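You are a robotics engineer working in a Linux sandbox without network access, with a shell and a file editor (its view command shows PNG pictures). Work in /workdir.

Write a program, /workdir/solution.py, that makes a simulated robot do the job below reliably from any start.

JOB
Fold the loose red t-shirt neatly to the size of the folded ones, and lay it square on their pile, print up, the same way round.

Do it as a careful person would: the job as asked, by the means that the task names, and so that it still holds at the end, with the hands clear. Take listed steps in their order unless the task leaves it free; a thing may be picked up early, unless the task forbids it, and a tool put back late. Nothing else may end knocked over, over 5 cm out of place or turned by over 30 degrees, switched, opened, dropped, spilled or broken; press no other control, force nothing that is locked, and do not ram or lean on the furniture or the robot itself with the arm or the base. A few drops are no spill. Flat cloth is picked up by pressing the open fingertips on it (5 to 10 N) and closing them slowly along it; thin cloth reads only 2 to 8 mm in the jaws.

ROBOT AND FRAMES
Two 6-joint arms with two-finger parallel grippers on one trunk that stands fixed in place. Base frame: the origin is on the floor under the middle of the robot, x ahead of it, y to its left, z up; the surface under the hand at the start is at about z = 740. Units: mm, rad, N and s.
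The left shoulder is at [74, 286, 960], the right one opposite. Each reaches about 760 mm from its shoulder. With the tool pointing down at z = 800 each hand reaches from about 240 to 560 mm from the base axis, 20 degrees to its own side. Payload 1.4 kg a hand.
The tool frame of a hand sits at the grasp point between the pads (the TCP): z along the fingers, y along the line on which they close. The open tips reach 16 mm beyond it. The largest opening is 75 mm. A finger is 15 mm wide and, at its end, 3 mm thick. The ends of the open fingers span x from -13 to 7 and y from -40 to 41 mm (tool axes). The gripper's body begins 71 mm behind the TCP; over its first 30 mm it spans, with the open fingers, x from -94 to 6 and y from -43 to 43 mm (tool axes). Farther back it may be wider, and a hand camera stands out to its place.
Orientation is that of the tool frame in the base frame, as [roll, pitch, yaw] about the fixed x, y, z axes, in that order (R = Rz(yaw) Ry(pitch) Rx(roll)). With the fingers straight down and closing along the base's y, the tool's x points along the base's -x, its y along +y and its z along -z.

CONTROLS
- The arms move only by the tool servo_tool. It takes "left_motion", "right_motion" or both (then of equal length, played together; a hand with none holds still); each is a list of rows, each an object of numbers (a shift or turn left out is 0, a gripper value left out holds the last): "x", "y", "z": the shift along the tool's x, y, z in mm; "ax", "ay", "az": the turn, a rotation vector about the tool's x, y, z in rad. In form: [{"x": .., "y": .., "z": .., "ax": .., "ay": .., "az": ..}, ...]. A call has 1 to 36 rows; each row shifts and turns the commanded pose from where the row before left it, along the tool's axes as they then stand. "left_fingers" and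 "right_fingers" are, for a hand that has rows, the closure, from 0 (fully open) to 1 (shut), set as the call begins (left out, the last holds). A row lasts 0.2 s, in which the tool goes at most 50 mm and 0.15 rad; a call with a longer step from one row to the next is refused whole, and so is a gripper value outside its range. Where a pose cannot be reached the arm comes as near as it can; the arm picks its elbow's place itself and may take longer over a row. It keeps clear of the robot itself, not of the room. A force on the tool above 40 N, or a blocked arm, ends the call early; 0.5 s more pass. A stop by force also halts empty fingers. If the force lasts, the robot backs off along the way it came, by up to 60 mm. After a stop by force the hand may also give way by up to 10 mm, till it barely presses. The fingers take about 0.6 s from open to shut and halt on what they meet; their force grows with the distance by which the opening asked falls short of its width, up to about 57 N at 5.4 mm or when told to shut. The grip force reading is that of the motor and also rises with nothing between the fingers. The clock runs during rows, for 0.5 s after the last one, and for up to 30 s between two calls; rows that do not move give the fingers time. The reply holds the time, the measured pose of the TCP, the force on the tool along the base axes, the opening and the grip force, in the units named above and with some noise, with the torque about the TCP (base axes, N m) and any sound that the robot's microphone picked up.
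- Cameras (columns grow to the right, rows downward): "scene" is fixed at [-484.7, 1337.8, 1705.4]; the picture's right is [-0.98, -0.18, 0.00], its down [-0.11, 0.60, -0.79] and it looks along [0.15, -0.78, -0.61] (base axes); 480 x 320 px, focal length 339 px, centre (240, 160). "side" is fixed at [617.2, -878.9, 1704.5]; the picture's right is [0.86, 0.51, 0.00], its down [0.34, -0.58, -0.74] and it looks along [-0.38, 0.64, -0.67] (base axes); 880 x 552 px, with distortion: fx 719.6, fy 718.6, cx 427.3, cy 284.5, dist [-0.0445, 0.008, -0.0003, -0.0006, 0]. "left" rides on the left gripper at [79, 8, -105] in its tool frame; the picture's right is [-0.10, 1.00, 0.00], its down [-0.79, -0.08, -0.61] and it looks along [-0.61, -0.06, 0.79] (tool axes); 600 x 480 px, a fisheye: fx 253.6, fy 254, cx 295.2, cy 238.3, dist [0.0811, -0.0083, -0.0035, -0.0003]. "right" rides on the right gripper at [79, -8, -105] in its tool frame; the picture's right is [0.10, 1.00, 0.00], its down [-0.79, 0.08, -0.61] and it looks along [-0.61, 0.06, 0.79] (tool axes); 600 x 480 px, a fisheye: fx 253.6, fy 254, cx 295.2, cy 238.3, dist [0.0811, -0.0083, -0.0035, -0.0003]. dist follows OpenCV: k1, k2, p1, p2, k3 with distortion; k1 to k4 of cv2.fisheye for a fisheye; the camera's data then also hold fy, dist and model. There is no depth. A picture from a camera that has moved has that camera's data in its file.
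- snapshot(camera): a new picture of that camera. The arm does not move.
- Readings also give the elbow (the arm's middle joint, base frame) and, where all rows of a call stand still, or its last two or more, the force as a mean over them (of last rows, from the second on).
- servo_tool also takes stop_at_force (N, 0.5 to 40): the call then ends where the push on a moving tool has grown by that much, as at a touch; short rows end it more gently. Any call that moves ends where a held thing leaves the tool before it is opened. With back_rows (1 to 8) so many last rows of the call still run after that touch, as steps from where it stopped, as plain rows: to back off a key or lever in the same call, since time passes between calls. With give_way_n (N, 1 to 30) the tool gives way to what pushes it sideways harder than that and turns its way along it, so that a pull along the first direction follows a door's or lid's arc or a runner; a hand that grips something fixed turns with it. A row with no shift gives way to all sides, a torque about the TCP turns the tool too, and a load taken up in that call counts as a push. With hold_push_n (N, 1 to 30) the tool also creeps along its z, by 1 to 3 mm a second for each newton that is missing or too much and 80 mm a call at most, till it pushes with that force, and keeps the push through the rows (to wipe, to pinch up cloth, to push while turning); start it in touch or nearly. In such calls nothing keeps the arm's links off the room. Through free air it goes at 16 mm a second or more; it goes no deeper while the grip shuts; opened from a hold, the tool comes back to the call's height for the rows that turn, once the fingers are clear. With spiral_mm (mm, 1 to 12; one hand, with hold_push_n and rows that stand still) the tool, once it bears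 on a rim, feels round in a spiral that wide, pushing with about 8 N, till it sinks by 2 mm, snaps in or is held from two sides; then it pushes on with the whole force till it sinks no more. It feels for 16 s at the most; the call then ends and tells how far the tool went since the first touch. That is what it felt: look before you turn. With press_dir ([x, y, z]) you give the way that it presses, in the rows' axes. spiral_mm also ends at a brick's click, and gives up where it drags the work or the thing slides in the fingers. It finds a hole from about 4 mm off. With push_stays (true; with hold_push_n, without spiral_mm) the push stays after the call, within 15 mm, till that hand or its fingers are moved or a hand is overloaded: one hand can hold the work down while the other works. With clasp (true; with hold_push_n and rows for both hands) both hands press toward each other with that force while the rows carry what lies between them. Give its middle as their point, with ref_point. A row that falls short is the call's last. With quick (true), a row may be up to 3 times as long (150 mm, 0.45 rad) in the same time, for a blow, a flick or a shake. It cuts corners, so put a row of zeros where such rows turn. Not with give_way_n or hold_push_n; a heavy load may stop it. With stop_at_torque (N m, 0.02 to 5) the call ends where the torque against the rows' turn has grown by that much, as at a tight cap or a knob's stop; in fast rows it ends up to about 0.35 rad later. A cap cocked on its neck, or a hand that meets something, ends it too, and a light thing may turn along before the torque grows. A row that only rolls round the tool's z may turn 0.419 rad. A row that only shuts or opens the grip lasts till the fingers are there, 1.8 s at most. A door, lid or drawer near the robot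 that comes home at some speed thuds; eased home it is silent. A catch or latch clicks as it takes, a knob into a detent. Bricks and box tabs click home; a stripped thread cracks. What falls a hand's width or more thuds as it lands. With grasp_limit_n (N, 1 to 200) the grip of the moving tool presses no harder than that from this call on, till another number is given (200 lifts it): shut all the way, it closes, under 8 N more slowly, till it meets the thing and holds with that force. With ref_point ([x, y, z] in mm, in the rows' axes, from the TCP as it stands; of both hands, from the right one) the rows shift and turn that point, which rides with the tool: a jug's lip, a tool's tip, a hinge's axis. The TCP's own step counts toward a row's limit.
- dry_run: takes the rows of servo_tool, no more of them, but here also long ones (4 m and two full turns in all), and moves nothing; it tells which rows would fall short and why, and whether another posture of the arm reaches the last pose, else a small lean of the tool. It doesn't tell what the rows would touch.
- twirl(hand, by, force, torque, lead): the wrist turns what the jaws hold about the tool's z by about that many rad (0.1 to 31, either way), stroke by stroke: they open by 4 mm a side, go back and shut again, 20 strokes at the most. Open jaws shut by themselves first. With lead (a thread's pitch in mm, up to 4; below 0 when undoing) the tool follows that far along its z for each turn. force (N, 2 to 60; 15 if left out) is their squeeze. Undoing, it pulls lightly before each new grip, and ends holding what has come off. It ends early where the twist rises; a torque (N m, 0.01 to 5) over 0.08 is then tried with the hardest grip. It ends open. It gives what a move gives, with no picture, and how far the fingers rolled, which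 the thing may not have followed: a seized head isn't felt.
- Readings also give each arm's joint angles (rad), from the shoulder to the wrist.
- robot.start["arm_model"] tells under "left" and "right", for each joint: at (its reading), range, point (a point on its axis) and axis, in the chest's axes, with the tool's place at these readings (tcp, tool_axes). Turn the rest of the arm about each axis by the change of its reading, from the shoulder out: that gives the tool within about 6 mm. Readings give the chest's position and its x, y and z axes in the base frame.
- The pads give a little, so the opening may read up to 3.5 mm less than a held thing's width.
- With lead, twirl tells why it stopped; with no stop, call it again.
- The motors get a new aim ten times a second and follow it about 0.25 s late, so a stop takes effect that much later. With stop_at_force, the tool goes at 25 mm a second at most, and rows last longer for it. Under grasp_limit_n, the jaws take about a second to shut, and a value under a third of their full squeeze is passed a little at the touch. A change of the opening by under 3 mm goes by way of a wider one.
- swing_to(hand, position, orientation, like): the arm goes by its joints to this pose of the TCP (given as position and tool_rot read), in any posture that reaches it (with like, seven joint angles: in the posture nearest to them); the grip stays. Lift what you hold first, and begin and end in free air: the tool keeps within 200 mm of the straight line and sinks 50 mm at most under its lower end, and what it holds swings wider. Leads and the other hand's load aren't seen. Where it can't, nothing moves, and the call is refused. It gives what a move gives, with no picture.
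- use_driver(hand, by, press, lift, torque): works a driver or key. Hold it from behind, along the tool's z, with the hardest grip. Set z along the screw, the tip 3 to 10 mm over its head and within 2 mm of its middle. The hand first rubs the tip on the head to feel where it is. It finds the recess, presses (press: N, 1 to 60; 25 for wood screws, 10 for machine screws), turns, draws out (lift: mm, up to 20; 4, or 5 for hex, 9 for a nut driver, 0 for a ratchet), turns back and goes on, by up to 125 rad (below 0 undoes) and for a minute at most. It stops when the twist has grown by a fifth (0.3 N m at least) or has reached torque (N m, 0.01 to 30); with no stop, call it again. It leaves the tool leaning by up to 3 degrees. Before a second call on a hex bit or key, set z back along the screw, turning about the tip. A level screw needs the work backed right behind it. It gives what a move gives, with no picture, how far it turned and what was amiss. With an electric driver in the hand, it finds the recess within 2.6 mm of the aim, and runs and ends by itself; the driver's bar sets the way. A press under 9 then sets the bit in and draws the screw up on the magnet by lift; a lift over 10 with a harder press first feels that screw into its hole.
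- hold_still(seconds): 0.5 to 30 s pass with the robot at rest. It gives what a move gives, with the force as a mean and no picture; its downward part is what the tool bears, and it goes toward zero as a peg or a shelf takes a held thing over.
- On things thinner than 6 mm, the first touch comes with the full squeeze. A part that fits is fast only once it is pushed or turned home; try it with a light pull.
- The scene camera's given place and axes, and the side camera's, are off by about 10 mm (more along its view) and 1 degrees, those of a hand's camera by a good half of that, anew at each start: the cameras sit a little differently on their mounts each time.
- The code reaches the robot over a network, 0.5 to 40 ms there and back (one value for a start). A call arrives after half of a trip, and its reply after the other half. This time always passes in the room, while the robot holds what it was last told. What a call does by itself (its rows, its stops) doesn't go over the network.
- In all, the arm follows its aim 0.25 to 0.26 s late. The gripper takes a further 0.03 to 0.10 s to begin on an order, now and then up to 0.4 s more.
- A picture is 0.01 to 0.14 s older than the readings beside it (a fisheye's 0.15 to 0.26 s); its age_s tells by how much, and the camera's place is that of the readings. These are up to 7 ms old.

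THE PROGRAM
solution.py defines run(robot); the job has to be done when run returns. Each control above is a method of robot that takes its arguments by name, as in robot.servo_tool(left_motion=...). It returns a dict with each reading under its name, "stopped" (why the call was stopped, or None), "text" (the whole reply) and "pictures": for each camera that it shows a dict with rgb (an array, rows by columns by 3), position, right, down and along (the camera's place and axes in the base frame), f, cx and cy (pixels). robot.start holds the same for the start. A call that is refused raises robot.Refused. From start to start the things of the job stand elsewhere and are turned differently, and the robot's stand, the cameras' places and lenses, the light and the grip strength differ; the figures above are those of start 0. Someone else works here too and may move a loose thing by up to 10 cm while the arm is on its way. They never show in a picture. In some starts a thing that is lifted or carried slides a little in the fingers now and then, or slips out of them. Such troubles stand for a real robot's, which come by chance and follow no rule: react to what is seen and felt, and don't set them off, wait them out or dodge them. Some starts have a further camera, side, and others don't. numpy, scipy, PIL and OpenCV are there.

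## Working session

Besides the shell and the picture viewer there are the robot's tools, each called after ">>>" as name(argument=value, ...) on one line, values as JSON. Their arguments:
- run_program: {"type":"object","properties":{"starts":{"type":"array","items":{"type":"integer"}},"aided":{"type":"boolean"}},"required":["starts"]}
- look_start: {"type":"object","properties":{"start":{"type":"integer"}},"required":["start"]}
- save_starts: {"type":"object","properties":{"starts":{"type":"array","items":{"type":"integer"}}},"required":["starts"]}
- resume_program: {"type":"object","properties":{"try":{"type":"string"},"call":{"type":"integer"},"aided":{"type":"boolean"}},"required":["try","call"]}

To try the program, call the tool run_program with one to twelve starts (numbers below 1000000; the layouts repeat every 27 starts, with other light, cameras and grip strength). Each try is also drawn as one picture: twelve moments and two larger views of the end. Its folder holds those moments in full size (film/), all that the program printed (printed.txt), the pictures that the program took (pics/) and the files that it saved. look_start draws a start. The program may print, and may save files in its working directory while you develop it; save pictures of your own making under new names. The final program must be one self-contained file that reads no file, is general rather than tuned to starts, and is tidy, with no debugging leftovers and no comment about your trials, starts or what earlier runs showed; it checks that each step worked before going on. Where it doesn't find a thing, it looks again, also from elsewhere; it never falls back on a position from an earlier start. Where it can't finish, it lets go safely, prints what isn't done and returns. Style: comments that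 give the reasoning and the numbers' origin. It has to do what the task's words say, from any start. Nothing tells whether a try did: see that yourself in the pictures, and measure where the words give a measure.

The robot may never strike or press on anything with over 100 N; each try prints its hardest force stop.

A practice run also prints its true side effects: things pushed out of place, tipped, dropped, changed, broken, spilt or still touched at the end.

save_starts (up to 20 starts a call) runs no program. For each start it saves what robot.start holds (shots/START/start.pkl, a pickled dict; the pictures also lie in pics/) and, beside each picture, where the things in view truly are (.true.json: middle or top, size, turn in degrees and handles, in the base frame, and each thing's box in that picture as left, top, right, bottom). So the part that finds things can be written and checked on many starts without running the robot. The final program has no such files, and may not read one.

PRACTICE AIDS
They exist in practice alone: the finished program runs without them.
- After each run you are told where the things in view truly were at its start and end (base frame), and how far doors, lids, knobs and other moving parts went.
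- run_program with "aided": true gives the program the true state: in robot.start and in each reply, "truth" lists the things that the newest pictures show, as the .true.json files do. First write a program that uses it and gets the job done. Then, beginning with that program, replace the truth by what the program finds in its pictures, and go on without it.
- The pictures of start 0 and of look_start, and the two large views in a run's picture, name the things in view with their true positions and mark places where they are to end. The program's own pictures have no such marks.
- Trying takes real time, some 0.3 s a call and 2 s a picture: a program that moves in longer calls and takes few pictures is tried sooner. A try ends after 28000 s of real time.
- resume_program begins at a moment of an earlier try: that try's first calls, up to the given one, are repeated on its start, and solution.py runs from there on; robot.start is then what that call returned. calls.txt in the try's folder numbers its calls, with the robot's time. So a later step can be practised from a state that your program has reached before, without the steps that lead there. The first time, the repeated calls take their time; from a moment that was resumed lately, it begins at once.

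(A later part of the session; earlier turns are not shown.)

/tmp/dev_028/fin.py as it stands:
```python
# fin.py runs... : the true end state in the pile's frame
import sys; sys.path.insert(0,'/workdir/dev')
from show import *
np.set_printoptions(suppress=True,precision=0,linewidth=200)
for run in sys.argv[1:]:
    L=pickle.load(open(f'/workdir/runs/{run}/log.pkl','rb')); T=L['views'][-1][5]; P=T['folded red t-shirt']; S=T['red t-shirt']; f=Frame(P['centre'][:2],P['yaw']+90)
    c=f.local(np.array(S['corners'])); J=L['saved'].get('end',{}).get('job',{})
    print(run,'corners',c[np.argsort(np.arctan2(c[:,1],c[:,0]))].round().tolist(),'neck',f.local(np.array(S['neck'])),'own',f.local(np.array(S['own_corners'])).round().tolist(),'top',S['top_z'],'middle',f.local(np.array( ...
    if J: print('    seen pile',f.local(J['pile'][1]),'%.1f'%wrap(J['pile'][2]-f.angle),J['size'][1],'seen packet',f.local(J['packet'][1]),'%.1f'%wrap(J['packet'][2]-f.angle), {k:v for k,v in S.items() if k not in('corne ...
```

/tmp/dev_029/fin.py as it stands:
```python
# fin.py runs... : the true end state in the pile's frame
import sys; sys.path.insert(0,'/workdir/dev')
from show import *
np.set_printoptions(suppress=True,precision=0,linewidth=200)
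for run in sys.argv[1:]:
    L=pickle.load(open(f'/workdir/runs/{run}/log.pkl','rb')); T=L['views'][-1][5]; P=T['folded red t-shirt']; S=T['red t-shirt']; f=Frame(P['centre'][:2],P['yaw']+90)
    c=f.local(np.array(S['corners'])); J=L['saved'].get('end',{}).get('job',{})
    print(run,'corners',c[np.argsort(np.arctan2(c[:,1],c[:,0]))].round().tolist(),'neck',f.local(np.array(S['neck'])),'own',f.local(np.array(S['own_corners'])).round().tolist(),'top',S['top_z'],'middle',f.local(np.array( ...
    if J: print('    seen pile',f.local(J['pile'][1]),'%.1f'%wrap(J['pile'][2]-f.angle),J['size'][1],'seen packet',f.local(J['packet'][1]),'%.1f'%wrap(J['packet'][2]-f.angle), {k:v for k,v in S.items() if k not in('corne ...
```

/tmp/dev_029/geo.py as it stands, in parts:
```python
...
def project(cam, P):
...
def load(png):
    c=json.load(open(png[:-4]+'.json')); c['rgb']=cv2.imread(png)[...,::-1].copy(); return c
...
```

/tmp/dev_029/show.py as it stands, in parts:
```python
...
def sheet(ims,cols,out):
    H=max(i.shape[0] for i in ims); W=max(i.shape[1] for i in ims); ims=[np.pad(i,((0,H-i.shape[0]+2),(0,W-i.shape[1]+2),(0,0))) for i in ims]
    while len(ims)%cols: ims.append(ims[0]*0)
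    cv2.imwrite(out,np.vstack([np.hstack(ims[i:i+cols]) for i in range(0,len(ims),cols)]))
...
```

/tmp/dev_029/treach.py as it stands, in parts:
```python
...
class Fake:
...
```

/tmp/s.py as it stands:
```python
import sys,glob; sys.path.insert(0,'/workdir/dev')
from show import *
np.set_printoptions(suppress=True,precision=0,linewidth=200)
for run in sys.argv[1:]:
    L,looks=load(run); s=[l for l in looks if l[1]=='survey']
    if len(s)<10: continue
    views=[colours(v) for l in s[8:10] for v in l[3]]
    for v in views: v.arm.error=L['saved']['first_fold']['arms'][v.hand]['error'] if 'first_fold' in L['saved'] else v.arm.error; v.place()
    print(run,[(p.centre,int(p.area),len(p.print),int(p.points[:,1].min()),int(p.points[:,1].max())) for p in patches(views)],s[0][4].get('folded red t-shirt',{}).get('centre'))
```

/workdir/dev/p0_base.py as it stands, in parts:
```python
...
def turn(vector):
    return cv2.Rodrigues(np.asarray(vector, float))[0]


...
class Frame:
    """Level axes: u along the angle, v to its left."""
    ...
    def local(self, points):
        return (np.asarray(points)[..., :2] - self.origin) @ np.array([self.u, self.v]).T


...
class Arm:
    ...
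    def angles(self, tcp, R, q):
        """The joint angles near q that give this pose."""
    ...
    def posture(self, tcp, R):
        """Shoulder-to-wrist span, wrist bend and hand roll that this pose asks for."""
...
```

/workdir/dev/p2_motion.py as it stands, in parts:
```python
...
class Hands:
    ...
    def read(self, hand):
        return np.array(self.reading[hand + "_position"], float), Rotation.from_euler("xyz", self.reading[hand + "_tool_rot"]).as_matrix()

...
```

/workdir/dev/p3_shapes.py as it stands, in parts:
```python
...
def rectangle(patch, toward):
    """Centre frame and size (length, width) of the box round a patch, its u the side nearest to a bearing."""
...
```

```bash
cd /workdir; cat > /tmp/t4.py <<'E'
import sys,glob; sys.path.insert(0,'/workdir/dev')
from treach import *
for f in sorted(glob.glob('/workdir/runs/030*/log.pkl')):
    L=pickle.load(open(f,'rb'))['saved']
    for st in L:
        F=Fake(L[st]); H=F.job.hands
        for h in m.HANDS:
            p,R=H.read(h); A=H.arms[h]
            print(st,h,H.angles(h)[5],'%.3f %.3f'%(A.posture(p,R)[2],A.posture(p,R@m.turn([0,0,.1]))[2]))
    break
E
python3 /tmp/t4.py; grep -n "posture(" dev/p*.py; grep -E "@|TROUBLE|result" runs/030_start27/trace.txt | cut -c1-200; python3 dev/fin.py 030_start27; cat dev/row.sh; bash dev/row.sh 030_start27
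```

```text
survey left 0.557 -0.557 -0.468
survey right 0.291 0.291 0.379
first_fold left -0.604 0.604 0.693
first_fold right 0.923 0.922 1.016
bring_near left -0.604 0.604 0.693
bring_near right 0.923 0.922 1.016
take_shoulder left -0.672 0.671 0.761
take_shoulder right -0.675 -0.676 -0.587
open_hem left -0.672 0.672 0.762
open_hem right 1.157 1.158 1.254
take_hem left -0.326 0.328 0.418
take_hem right 1.15 1.149 1.246
turn_over left -0.063 0.062 0.149
turn_over right 1.15 1.152 1.248
second_fold left -0.663 0.664 0.753
second_fold right -0.688 -0.689 -0.599
cross_fold left -0.665 0.666 0.755
cross_fold right -0.693 -0.694 -0.604
put_on_pile left -0.672 0.672 0.762
put_on_pile right -0.7 -0.700 -0.611
inspect left -0.668 0.666 0.756
inspect right -0.621 -0.621 -0.528
end left -0.668 0.666 0.756
end right 0.894 0.893 0.987
dev/p0_base.py:109:        self.bend0 = self.q0[3] - self.posture(self.tcp, self.R0)[1]
dev/p0_base.py:144:    def posture(self, tcp, R):
dev/p0_base.py:161:            span, bend, _ = self.posture(tip - Q @ TIP, Q)
    calibrate@survey  [0.8 0.7 0.8 0.8 0.7 0.7 0.5 0.9 0.7 0.6 0.7 0.8 0.8 0.8 0.7 0.6 0.7 0.6 0.8 0.7]
    packet_in@find_pile  [ 398. -466.] 16.8 [214.6 182.5]
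    find_shirt@bring_near  [602.  16.] 13.8 510.0
    fit_shirt@bring_near  [605.  33.] 13.4 402.0
    drift@approach [309.5  87.8] [-4.4  2.3]
    drift@approach [ 558.8 -116.9] [ 2.6 26.5]
    fit_shirt@bring_near  [ 613. -159.] -53.3 630.0
    fit_shirt@take_shoulder  [ 611. -158.] -52.4 423.0
    drift@approach [ 515.2 -190.1] [-3.3  0.7]
    fit_shirt@open_hem  [ 620. -134.] -49.1 495.0
    straight_edge@take_hem  [270. 119.] 134.2
    straight_edge@take_hem  [279.  -7.] -137.5
    drift@approach [273.4  86.1] [-3.5 -0.5]
    fit_shirt@turn_over  [ 549. -209.] -92.2 771.0
    fit_shirt@second_fold  [ 549. -209.] -92.2 765.0
    straight_edge@second_fold  [636.   2.] -2.2
    fit_shirt@second_fold  [ 540. -210.] -92.4 264.0
    fit_shirt@second_fold  [ 544. -217.] -94.2 288.0
    fit_shirt@second_fold  [ 548. -202.] -92.4 336.0
    drift@approach [ 295.5 -108.2] [-3.5  3.5]
    drift@approach [394.  207.8] [-1.5 -2.7]
    rectangle@second_fold  [535.   3.] -91.2 [437.5 186.5]
    rectangle@turn_strip  [535.   3.] -91.2 [437.5 186.5]
    drift@approach [482.7 113.7] [-2.2 -7.8]
    drift@approach [ 588.3 -108.5] [-6.1  3.9]
    rectangle@turn_strip  [461.   9.] 182.5 [436.  188.7]
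    drift@approach [270.7  80. ] [-6.3 -6.1]
    drift@approach [266.7 -76.8] [-13.2  12. ]
    packet_in@cross_fold  [598.  13.] 1.4 [211.8 198.1]
    packet_in@find_pile  [ 397. -468.] 17.6 [214.6 182. ]
    packet_in@put_on_pile  [598.  13.] 1.4 [211.8 198.1]
    drift@approach [509.1 -74.2] [-2.9 11.7]
    packet_in@inspect  [ 402. -475.] 17.3 [213.7 196.2]
    result the shirt measures 214 x 196 mm on a pile of 223 x 190 mm, is turned by -0 degrees and reaches 14 mm beyond the pile
030_start27 corners [[-100.0, -93.0], [85.0, -104.0], [103.0, 77.0], [-101.0, 76.0]] neck [89. -3.] own [[98.0, 8.0], [90.0, -28.0], [29.0, 44.0], [43.0, -39.0]] top 814.0 middle [-6. -8.]
#!/bin/bash
# row.sh runs... : per run: laid out, strip, packet from above, packet from the side, end from above, end from the side
cd /workdir; python3 - "$@" <<'P'
import sys,glob,json; sys.path.insert(0,'/workdir/dev')
from show import *
px=213; ims=[]
def plan_(l,c,R,h): return mosaic(l[3],h,[c[0]-R,c[0]+R,c[1]-R,c[1]+R],2*R/px)[:px,:px]
def side(run,n,P,R):
    fs=[f for f in sorted(glob.glob(f'/workdir/runs/{run}/pics/*_side.png')) if '/000_' not in f]
    calls=[int(l.split()[-1]) for l in open(f'/workdir/runs/{run}/trace.txt') if 'side picture' in l]
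    fs=[f for f,c in zip(fs,calls) if c<=n]
    if not fs: return np.zeros((px,px,3),np.uint8)
    f=fs[-1]; c=json.load(open(f[:-4]+'.json')); d=np.array(P)-c['position']; z=d@c['along']; u,v=c['cx']+c['f']*(d@c['right'])/z,c['cy']+c['f']*(d@c['down'])/z; r=c['f']*R/z
    return cv2.warpAffine(cv2.imread(f),np.array([[1,0,r-u],[0,1,r-v]])*px/2/r,(px,px),flags=cv2.INTER_CUBIC)
for run in sys.argv[1:]:
    L,looks=load(run); row=[]
    for step,R,h,i in (('first_fold',250,6,-1),('second_fold',250,12,-1),('cross_fold',150,25,-2),('put_on_pile',150,65,-1)):
        ls=[l for l in looks if l[1]==step]
        if len(ls)<2: row+=[np.zeros((px,px,3),np.uint8)]*(1+(R==150)); continue
        l=ls[i]
        if step=='cross_fold' and len(l[3])>1: l=ls[-1]
        if step=='cross_fold': l=([x for x in ls if len(x[3])==1 and x[3][0].position[2]>1000] or [l])[-1]
        c=l[4]['red t-shirt']['centre'] if 'red t-shirt' in l[4] else None
        if c is None:
            p=max(patches([colours(v) for v in l[3]],h),key=lambda p:p.area); c=[*p.centre,740+h]
        row.append(plan_(l,c,R,h))
        if R==150: row.append(side(run,l[2]+3,c,165))
    cv2.putText(row[0],run[:3]+'/'+run[9:],(4,14),0,0.45,(0,255,255),1); ims+=row
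sheet(ims,6,'/workdir/view/a.png')
PTraceback (most recent call last):
  File "/workdir/dev/fin.py", line 9, in <module>
    if J: print('    seen pile',f.local(J['pile'][1]),'%.1f'%wrap(J['pile'][2]-f.angle),J['size'][1],'seen packet',f.local(J['packet'][1]),'%.1f'%wrap(J['packet'][2]-f.angle), {k:v for k,v in S.items() if k not in('corners','own_corners','neck','name','centre','top_z')})
                                                                                                                           ~^^^^^^^^^^
KeyError: 'packet'
```

View /workdir/view/a.png

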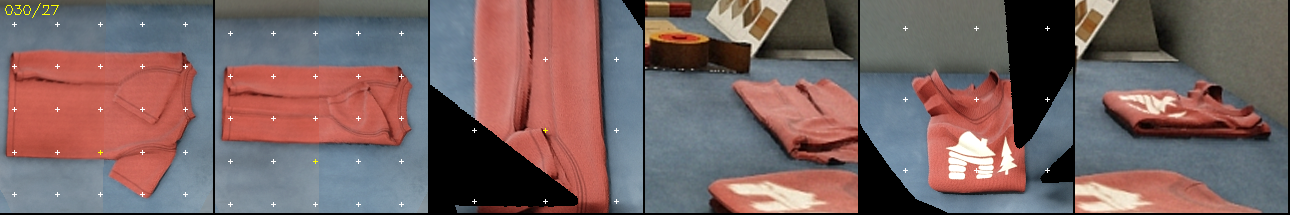

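```bash
cd /workdir; python3 - <<'E'
import re
s=open('dev/row.sh').read()
s=s.replace("('cross_fold',150,25,-2),('put_on_pile',150,65,-1)","('cross_fold',150,25,-1),('inspect',150,55,-1)").replace("if len(ls)<2:","if len(ls)<1:")
s=s.replace("        if step=='cross_fold' and len(l[3])>1: l=ls[-1]\n","").replace("        if step=='cross_fold': l=([x for x in ls if len(x[3])==1 and x[3][0].position[2]>1000] or [l])[-1]\n","        if step=='inspect': l=l[:3]+(sum([x[3] for x in ls],[]),)+l[4:]\n")
open('dev/row.sh','w').write(s)
s=open('dev/fin.py').read(); print(s)
E
bash dev/row.sh 030_start27
```

```text
# fin.py runs... : the true end state in the pile's frame
import sys; sys.path.insert(0,'/workdir/dev')
from show import *
np.set_printoptions(suppress=True,precision=0,linewidth=200)
for run in sys.argv[1:]:
    L=pickle.load(open(f'/workdir/runs/{run}/log.pkl','rb')); T=L['views'][-1][5]; P=T['folded red t-shirt']; S=T['red t-shirt']; f=Frame(P['centre'][:2],P['yaw']+90)
    c=f.local(np.array(S['corners'])); J=L['saved'].get('end',{}).get('job',{})
    print(run,'corners',c[np.argsort(np.arctan2(c[:,1],c[:,0]))].round().tolist(),'neck',f.local(np.array(S['neck'])),'own',f.local(np.array(S['own_corners'])).round().tolist(),'top',S['top_z'],'middle',f.local(np.array(S['centre'])))
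    if J: print('    seen pile',f.local(J['pile'][1]),'%.1f'%wrap(J['pile'][2]-f.angle),J['size'][1],'seen packet',f.local(J['packet'][1]),'%.1f'%wrap(J['packet'][2]-f.angle), {k:v for k,v in S.items() if k not in('corners','own_corners','neck','name','centre','top_z')})
```

View /workdir/view/a.png

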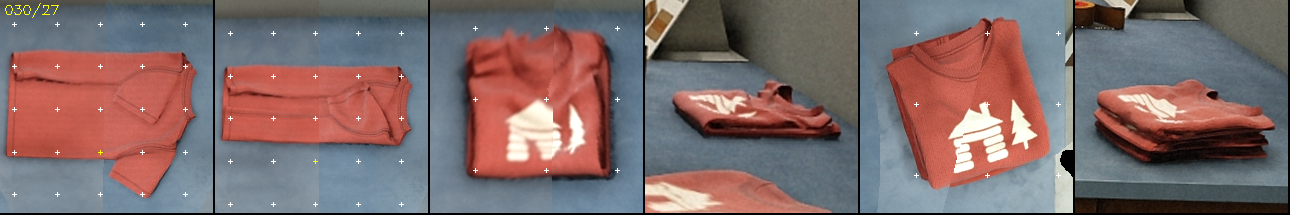

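```bash
cd /workdir; sed -i '$d' dev/fin.py; python3 dev/fin.py 028_start16 029_start43 029_start47 029_start77 030_start27; python3 - <<'E'
import pickle
T=pickle.load(open('/workdir/runs/030_start27/log.pkl','rb'))['views'][-1][5]
for k in T:
    if 'shirt' in k: print(T[k])
E
cat dev/p3_shapes.py; grep TRUTH runs/030_start27/trace.txt | cut -c1-400
```

```text
028_start16 corners [[-108.0, -86.0], [79.0, -126.0], [115.0, 80.0], [-93.0, 96.0]] neck [ 94. -22.] own [[108.0, 27.0], [89.0, -41.0], [50.0, 24.0], [16.0, -37.0]] top 816.0 middle [-4. -8.]
029_start43 corners [[-90.0, -92.0], [101.0, -80.0], [95.0, 100.0], [-110.0, 77.0]] neck [99. 15.] own [[95.0, 43.0], [88.0, -10.0], [43.0, 47.0], [41.0, -39.0]] top 822.0 middle [-2. -0.]
029_start47 corners [[-88.0, -111.0], [110.0, -84.0], [98.0, 102.0], [-107.0, 80.0]] neck [91. -3.] own [[100.0, 50.0], [94.0, -19.0], [26.0, 37.0], [38.0, -20.0]] top 822.0 middle [-4. -6.]
029_start77 corners [[-91.0, -101.0], [102.0, -66.0], [72.0, 116.0], [-124.0, 83.0]] neck [81. 34.] own [[77.0, 74.0], [83.0, -0.0], [7.0, 69.0], [18.0, -18.0]] top 817.0 middle [-18.   9.]
030_start27 corners [[-100.0, -93.0], [85.0, -104.0], [103.0, 77.0], [-101.0, 76.0]] neck [89. -3.] own [[98.0, 8.0], [90.0, -28.0], [29.0, 44.0], [43.0, -39.0]] top 814.0 middle [-6. -8.]
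{'name': 'red t-shirt', 'centre': [397.0, -471.0, 793.0], 'corners': [[281.0, -419.0, 795.0], [331.0, -580.0, 798.0], [512.0, -536.0, 797.0], [476.0, -358.0, 794.0]], 'top_z': 814.0, 'own_corners': [[491.0, -426.0, 794.0], [494.0, -463.0, 798.0], [415.0, -411.0, 796.0], [453.0, -487.0, 794.0]], 'lies_open': 0.26, 'neck': [486.0, -439.0, 799.0]}
{'name': 'folded red t-shirt', 'centre': [400.0, -462.0, 771.0], 'size': [189.0, 229.0, 21.0], 'yaw': -73.0, 'tilt': 0, 'foot_top_z': [761.0, 782.0]}
{'name': 'folded red t-shirt', 'centre': [409.0, -451.0, 750.0], 'size': [189.0, 229.0, 21.0], 'yaw': -75.0, 'tilt': 0, 'foot_top_z': [738.0, 762.0]}


# ---------------------------------------------------------------- shapes

# Half the outline of the flat shirt in mm, measured in pictures of it: u runs from the hem to
# the neck, where it is 0. Neck, collar tip, shoulder, cuff's top and bottom, armpit, hem corner.
HALF = np.array([(1, 0), (4, 30), (15, 54), (2, 72), (-11, 100), (-30, 150), (-52, 200), (-88, 265),
                 (-181, 210), (-171, 175), (-420, 175)], float)
CUFF, ARMPIT, HEM = HALF[7], HALF[9], HALF[10]
PATTERN, PATTERN_NORMALS = densify(np.vstack([HALF, HALF[:0:-1] * [1, -1]]))


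def align(points, normals, model, model_normals, frame, gates):
    """Move a frame till a model outline, given in it, lies on observed outline points.

    Returns the frame and how many millimetres of the model's outline are matched."""
    for gate in gates:
        tree = cKDTree(np.c_[frame.local(points), 1.2 * gate * normals @ np.array([frame.u, frame.v]).T])
        distance, nearest = tree.query(np.c_[model, 1.2 * gate * model_normals], distance_upper_bound=gate)
        i = np.nonzero(np.isfinite(distance))[0]
        if len(i) < 12:
            return frame, 0.0
        p, n = model[i], model_normals[i]
        middle = p.mean(0)
        miss = ((frame.local(points[nearest[i]]) - p) * n).sum(1)
        J = np.c_[n, (p - middle)[:, 0] * n[:, 1] - (p - middle)[:, 1] * n[:, 0]]
        weight = 1 / (1 + (4 * miss / gate)**2)
        du, dv, angle = np.linalg.solve(J.T * weight @ J + np.diag([0.3, 0.3, 1000]), J.T @ (weight * miss))
        frame = Frame(Frame(frame(*(middle + [du, dv])), frame.angle + np.degrees(angle))(*-middle), frame.angle + np.degrees(angle))
    return frame, 3.0 * np.sum(np.abs(miss) < 5)


def fit_shirt(patch, frame, part=lambda u, v: u < np.inf, gates=(60, 45, 35, 25, 18, 12, 10, 10)):
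    """The frame of the pattern, or of a part of it, that lies best on a patch's outline."""
    use = part(*PATTERN.T)
    return align(patch.points[patch.seen], patch.normals[patch.seen], PATTERN[use], PATTERN_NORMALS[use], frame, gates)


def find_shirt(patch):
    """The pattern's frame, whichever way the shirt lies: folded-over parts simply find no match."""
    guesses = (Frame(patch.centre - heading(angle) * HEM[0] * 0.45, angle) for angle in range(0, 360, 20))
    return max((fit_shirt(patch, guess) for guess in guesses), key=lambda fit: fit[1])


def drift(old, new, spot, count):
    """How far the count outline points nearest to a spot have shifted between two looks; None if they differ."""
    near = np.nonzero(new.seen)[0]
    near = near[np.argsort(np.linalg.norm(new.points[near] - spot, axis=1))[:count]]
    frame, matched = align(old.points, old.normals, new.points[near] - spot, new.normals[near], Frame(spot, 0), (40, 28, 20, 14, 10))
    return spot - frame.origin if matched > max(60, 1.5 * len(near)) else None


def line_through(points, outward):
    """A frame on the straight line through most of the points, its u across the line, near the bearing outward."""
    if len(points) < 10:
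        raise Trouble("an edge of the shirt is not to be seen")
    out = Frame(points.mean(0), outward)
    u, v = out.local(points).T
    weight = 1.0 * (u > np.percentile(u, 80) - 60)
    for _ in range(8):
        slope, offset = np.polyfit(v, u, 1, w=weight)
        weight = 1 / np.hypot(1, (u - offset - slope * v) / 2)
    return Frame(out(offset, 0), outward - np.degrees(np.arctan(slope)))


def straight_edge(patch, frame, side, span):
    """The line of the outline that faces side (u, v), within a span across that way."""
    outward, across = frame.angle + bearing(side), frame.local(patch.points) @ np.abs(side[::-1])
    facing = patch.seen & (patch.normals @ heading(outward) > 0.75)
    return line_through(patch.points[facing & (across > span[0]) & (across < span[1])], outward)


def crossing(a, b):
    """Where two lines meet."""
    return np.linalg.solve([a.u, b.u], [a.u @ a.origin, b.u @ b.origin])


def mirrored(point, line):
    """A point's image in the line through a frame's origin across its u."""
    return point - 2 * line.local(point)[0] * line.u


def rectangle(patch, toward):
    """Centre frame and size (length, width) of the box round a patch, its u the side nearest to a bearing."""
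    def spans(angle):
        return np.percentile(Frame((0, 0), angle).local(patch.points), (4, 96), axis=0)
    angle = min(toward + np.arange(-45, 45, 0.5), key=lambda a: np.prod(np.diff(spans(a), axis=0)))
    low, high = spans(angle)
    return Frame(Frame((0, 0), angle)(*(low + high) / 2), angle), high - low


def patch_near(views, near, height):
    """The red area that covers a spot, or else lies nearest to it."""
    found = patches(views, height)
    if not found:
        raise Trouble("no shirt is to be seen")
    return max(found, key=lambda patch: patch.depth(near))


def packet_in(patch):
    """Frame (u toward the collar) and size of a folded shirt: its print lies toward its fold."""
    if len(patch.print) < 400:      # a quarter of the print's cells
        raise Trouble("the print is not to be seen on top")
    return rectangle(patch, bearing(patch.centre - patch.print.mean(0)))


def arc(start, end, R):
    """Poses that carry an edge over a fold: flatter than a half circle, so that the cloth stays slack."""
    t = np.linspace(0, 1, 11)[1:]
    along = 0.5 * t + 0.25 * (1 - np.cos(np.pi * t))
    heights = 12 + 8 * t + 0.33 * np.linalg.norm(end - start) * np.abs(np.sin(np.pi * t))**0.8
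    return [(at(start + (end - start) * share, height), R) for share, height in zip(along, heights)]


def between(a, b, t, pivot):
    """The frame a share t of the way from a to b, with its point pivot going straight."""
    angle = a.angle + wrap(b.angle - a.angle) * t
    return Frame(Frame(a(*pivot) + (b(*pivot) - a(*pivot)) * t, angle)(*-np.array(pivot)), angle)


def trailing(start, goal):
    """Frames at the corner by which a packet is drawn from start to goal.

    The packet follows like a trailer whose axle lies two thirds along its diagonal,
    so that axle has to run on a curve that begins and ends along the diagonal."""
    diagonal = 43.0
    axle = 160 * heading(diagonal)
    a, d = start(*axle), goal(*axle)
    # Turning early and ending on a long bend keeps the corner leading while the packet climbs the pile.
    b = a - 0.12 * np.linalg.norm(d - a) * heading(start.angle + diagonal)
    c = d + 0.48 * np.linalg.norm(d - a) * heading(goal.angle + diagonal)
    t = np.linspace(0, 1, 61)[:, None]**1.5
    points = (1 - t)**3 * a + 3 * t * (1 - t)**2 * b + 3 * t**2 * (1 - t) * c + t**3 * d
    behind = (1 - t)**2 * (a - b) + 2 * t * (1 - t) * (b - c) + t**2 * (c - d)
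    return [Frame(Frame(p, bearing(q) - diagonal)(*-axle), bearing(q) - diagonal) for p, q in zip(points, behind)]
    TRUTH ('own_corners', [[177.0, 99.0, 756.0], [415.0, -132.0, 749.0], [579.0, -242.0, 743.0], [469.0, 28.0, 748.0]]) ('neck', [601.0, 24.0, 742.0]) ('top_z', 759.0) ('corners', [[170.0, 91.0, 755.0], [339.0, -212.0, 752.0], [571.0, -252.0, 743.0], [553.0, 136.0, 746.0]])
    TRUTH ('own_corners', [[391.0, 222.0, 742.0], [566.0, 198.0, 757.0], [469.0, -136.0, 748.0], [299.0, -120.0, 742.0]]) ('neck', [531.0, -213.0, 742.0]) ('top_z', 767.0) ('corners', [[291.0, -112.0, 742.0], [603.0, -215.0, 748.0], [626.0, 207.0, 752.0], [389.0, 222.0, 753.0]])
    TRUTH ('own_corners', [[514.0, 214.0, 751.0], [558.0, 202.0, 757.0], [464.0, -131.0, 750.0], [568.0, -128.0, 757.0]]) ('neck', [526.0, -209.0, 742.0]) ('top_z', 767.0) ('corners', [[436.0, -192.0, 749.0], [598.0, -210.0, 747.0], [619.0, 211.0, 752.0], [451.0, 219.0, 742.0]])
    TRUTH ('own_corners', [[692.0, 31.0, 754.0], [681.0, -4.0, 757.0], [631.0, 65.0, 755.0], [642.0, -17.0, 757.0]]) ('neck', [674.0, 29.0, 758.0]) ('top_z', 788.0) ('corners', [[495.0, 98.0, 754.0], [494.0, -76.0, 748.0], [694.0, -71.0, 751.0], [693.0, 98.0, 744.0]])
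    TRUTH ('own_corners', [[491.0, -426.0, 794.0], [494.0, -463.0, 798.0], [415.0, -411.0, 796.0], [453.0, -487.0, 794.0]]) ('neck', [486.0, -439.0, 799.0]) ('top_z', 814.0) ('corners', [[281.0, -419.0, 795.0], [331.0, -580.0, 798.0], [512.0, -536.0, 797.0], [476.0, -358.0, 794.0]])
    TRUTH ('own_corners', [[491.0, -426.0, 794.0], [494.0, -463.0, 798.0], [415.0, -411.0, 796.0], [453.0, -487.0, 794.0]]) ('neck', [486.0, -439.0, 799.0]) ('top_z', 814.0) ('corners', [[281.0, -419.0, 795.0], [331.0, -580.0, 798.0], [512.0, -536.0, 797.0], [476.0, -358.0, 794.0]])
```

```bash
cd /workdir; cat > dev/top.py <<'E'
# top.py runs... : pile before, and stack after, from above in the pile's true frame (1 px = 0.7 mm), with the true box
import sys; sys.path.insert(0,'/workdir/dev')
from show import *
ims=[]; k=0.75; n=400
for run in sys.argv[1:]:
    L,looks=load(run); T=L['views'][-1][5]; P=T['folded red t-shirt']; S=T['red t-shirt']; f=Frame(P['centre'][:2],P['yaw']+90)
    g=(n/2-np.arange(n))*k; U,V=np.meshgrid(g,g,indexing='ij'); xy=f(U,V); px=lambda p:tuple(int(round(n/2-c/k)) for c in p[::-1])
    for step,h,idx in (('put_on_pile',38,[0]),('inspect',54,[0,1])):
        for i in idx:
            v=[l for l in looks if l[1]==step][i][3][0]
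            q=v.project(np.dstack([xy,np.full((n,n),740+h)])).astype(np.float32); im=cv2.remap(v.rgb,q,None,cv2.INTER_CUBIC)[...,::-1].copy()
            cv2.rectangle(im,px((114.5,94.5)),px((-114.5,-94.5)),(0,255,255),1)
            if step=='inspect':
                for c in S['corners']: cv2.circle(im,px(f.local(np.array(c))),3,(0,255,0),1)
                cv2.circle(im,px(f.local(np.array(S['neck']))),3,(255,255,0),1)
            ims.append(im)
sheet(ims,3,'/workdir/view/a.png')
E
python3 dev/top.py 030_start27; sed -n 1,40p dev/show.py
```

```text
# show.py out cols mm_per_px regex runs... : plan views of a run's looks ("step k" matched by regex); env BOX=x0,x1,y0,y1  H=height RAW=1
import sys,re,os,pickle
exec(''.join(open('/workdir/dev/%s.py'%f).read() for f in('p0_base','p1_view','p2_motion','p3_shapes')))
def load(run):
    L=pickle.load(open(f'/workdir/runs/{run}/log.pkl','rb')); out=[]
    for k,step,tag,n,vs,truth in L['views']:
        views=[]
        for d in vs:
            arm=Arm.__new__(Arm); arm.__dict__.update(L['arms'][d['hand']]); v=View.__new__(View); v.__dict__.update(d); v.arm=arm; v.rgb=cv2.imdecode(d['rgb'],1); v.place(); views.append(v)
        out.append((k,step,n,views,truth))
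    return L,out
def colours(v):
    r,g,b=cv2.split(cv2.GaussianBlur(v.rgb.astype(np.float32),(0,0),0.9)); v.red=(r-g)/(r+g+14); v.blue=(b-r)/(b+r+14)-(0.65*getattr(v.arm,'table_blue',.12)-0.025); v.light=g; return v
def ortho(v,h,X,Y):
    cells=np.stack(np.meshgrid(X,Y,[TABLE+h],indexing='ij'),-1)[:,:,0]
    px=v.project(cells).astype(np.float32); free=cv2.remap(v.unhidden().astype(np.float32),px,None,cv2.INTER_LINEAR)>.99
    d=np.linalg.norm(cells-v.position,axis=-1); im=cv2.remap(v.rgb,px,None,cv2.INTER_CUBIC).astype(np.float32)
    red=(im[...,0]>1.5*im[...,1])&free
    if red.sum()>50: im*=200/np.percentile(im[...,0][red],70)
    return np.clip(im,0,255).astype(np.uint8),np.where(free,d/(v.position[2]-TABLE)*d,1e9)
def mosaic(views,h,box,s):
    X=np.arange(box[1],box[0],-s); Y=np.arange(box[3],box[2],-s); o=[ortho(v,h,X,Y) for v in views]
    w=np.array([a[1] for a in o]); im=np.take_along_axis(np.array([a[0] for a in o]),w.argmin(0)[None,...,None],0)[0]; im[w.min(0)>1e8]=0
    im=np.ascontiguousarray(im[...,::-1])
    for x in range(0,900,100):
        for y in range(-800,700,100):
            c=(int((box[3]-y)/s),int((box[1]-x)/s)); cv2.drawMarker(im,c,(0,255,255) if y==0 and x==400 else (255,255,255),cv2.MARKER_CROSS,5)
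    return im
def sheet(ims,cols,out):
    H=max(i.shape[0] for i in ims); W=max(i.shape[1] for i in ims); ims=[np.pad(i,((0,H-i.shape[0]+2),(0,W-i.shape[1]+2),(0,0))) for i in ims]
    while len(ims)%cols: ims.append(ims[0]*0)
    cv2.imwrite(out,np.vstack([np.hstack(ims[i:i+cols]) for i in range(0,len(ims),cols)]))
if __name__=='__main__':
    out,cols,s,rx=sys.argv[1],int(sys.argv[2]),float(sys.argv[3]),sys.argv[4]; ims=[]
    box=[float(x) for x in os.environ.get('BOX','130,760,-340,380').split(',')]
    for run in sys.argv[5:]:
        L,looks=load(run); last={}
        for k,step,n,views,truth in looks: last[step]=k
        for k,step,n,views,truth in looks:
            name=f"{step} {k}"+(' last' if last[step]==k else '')
```

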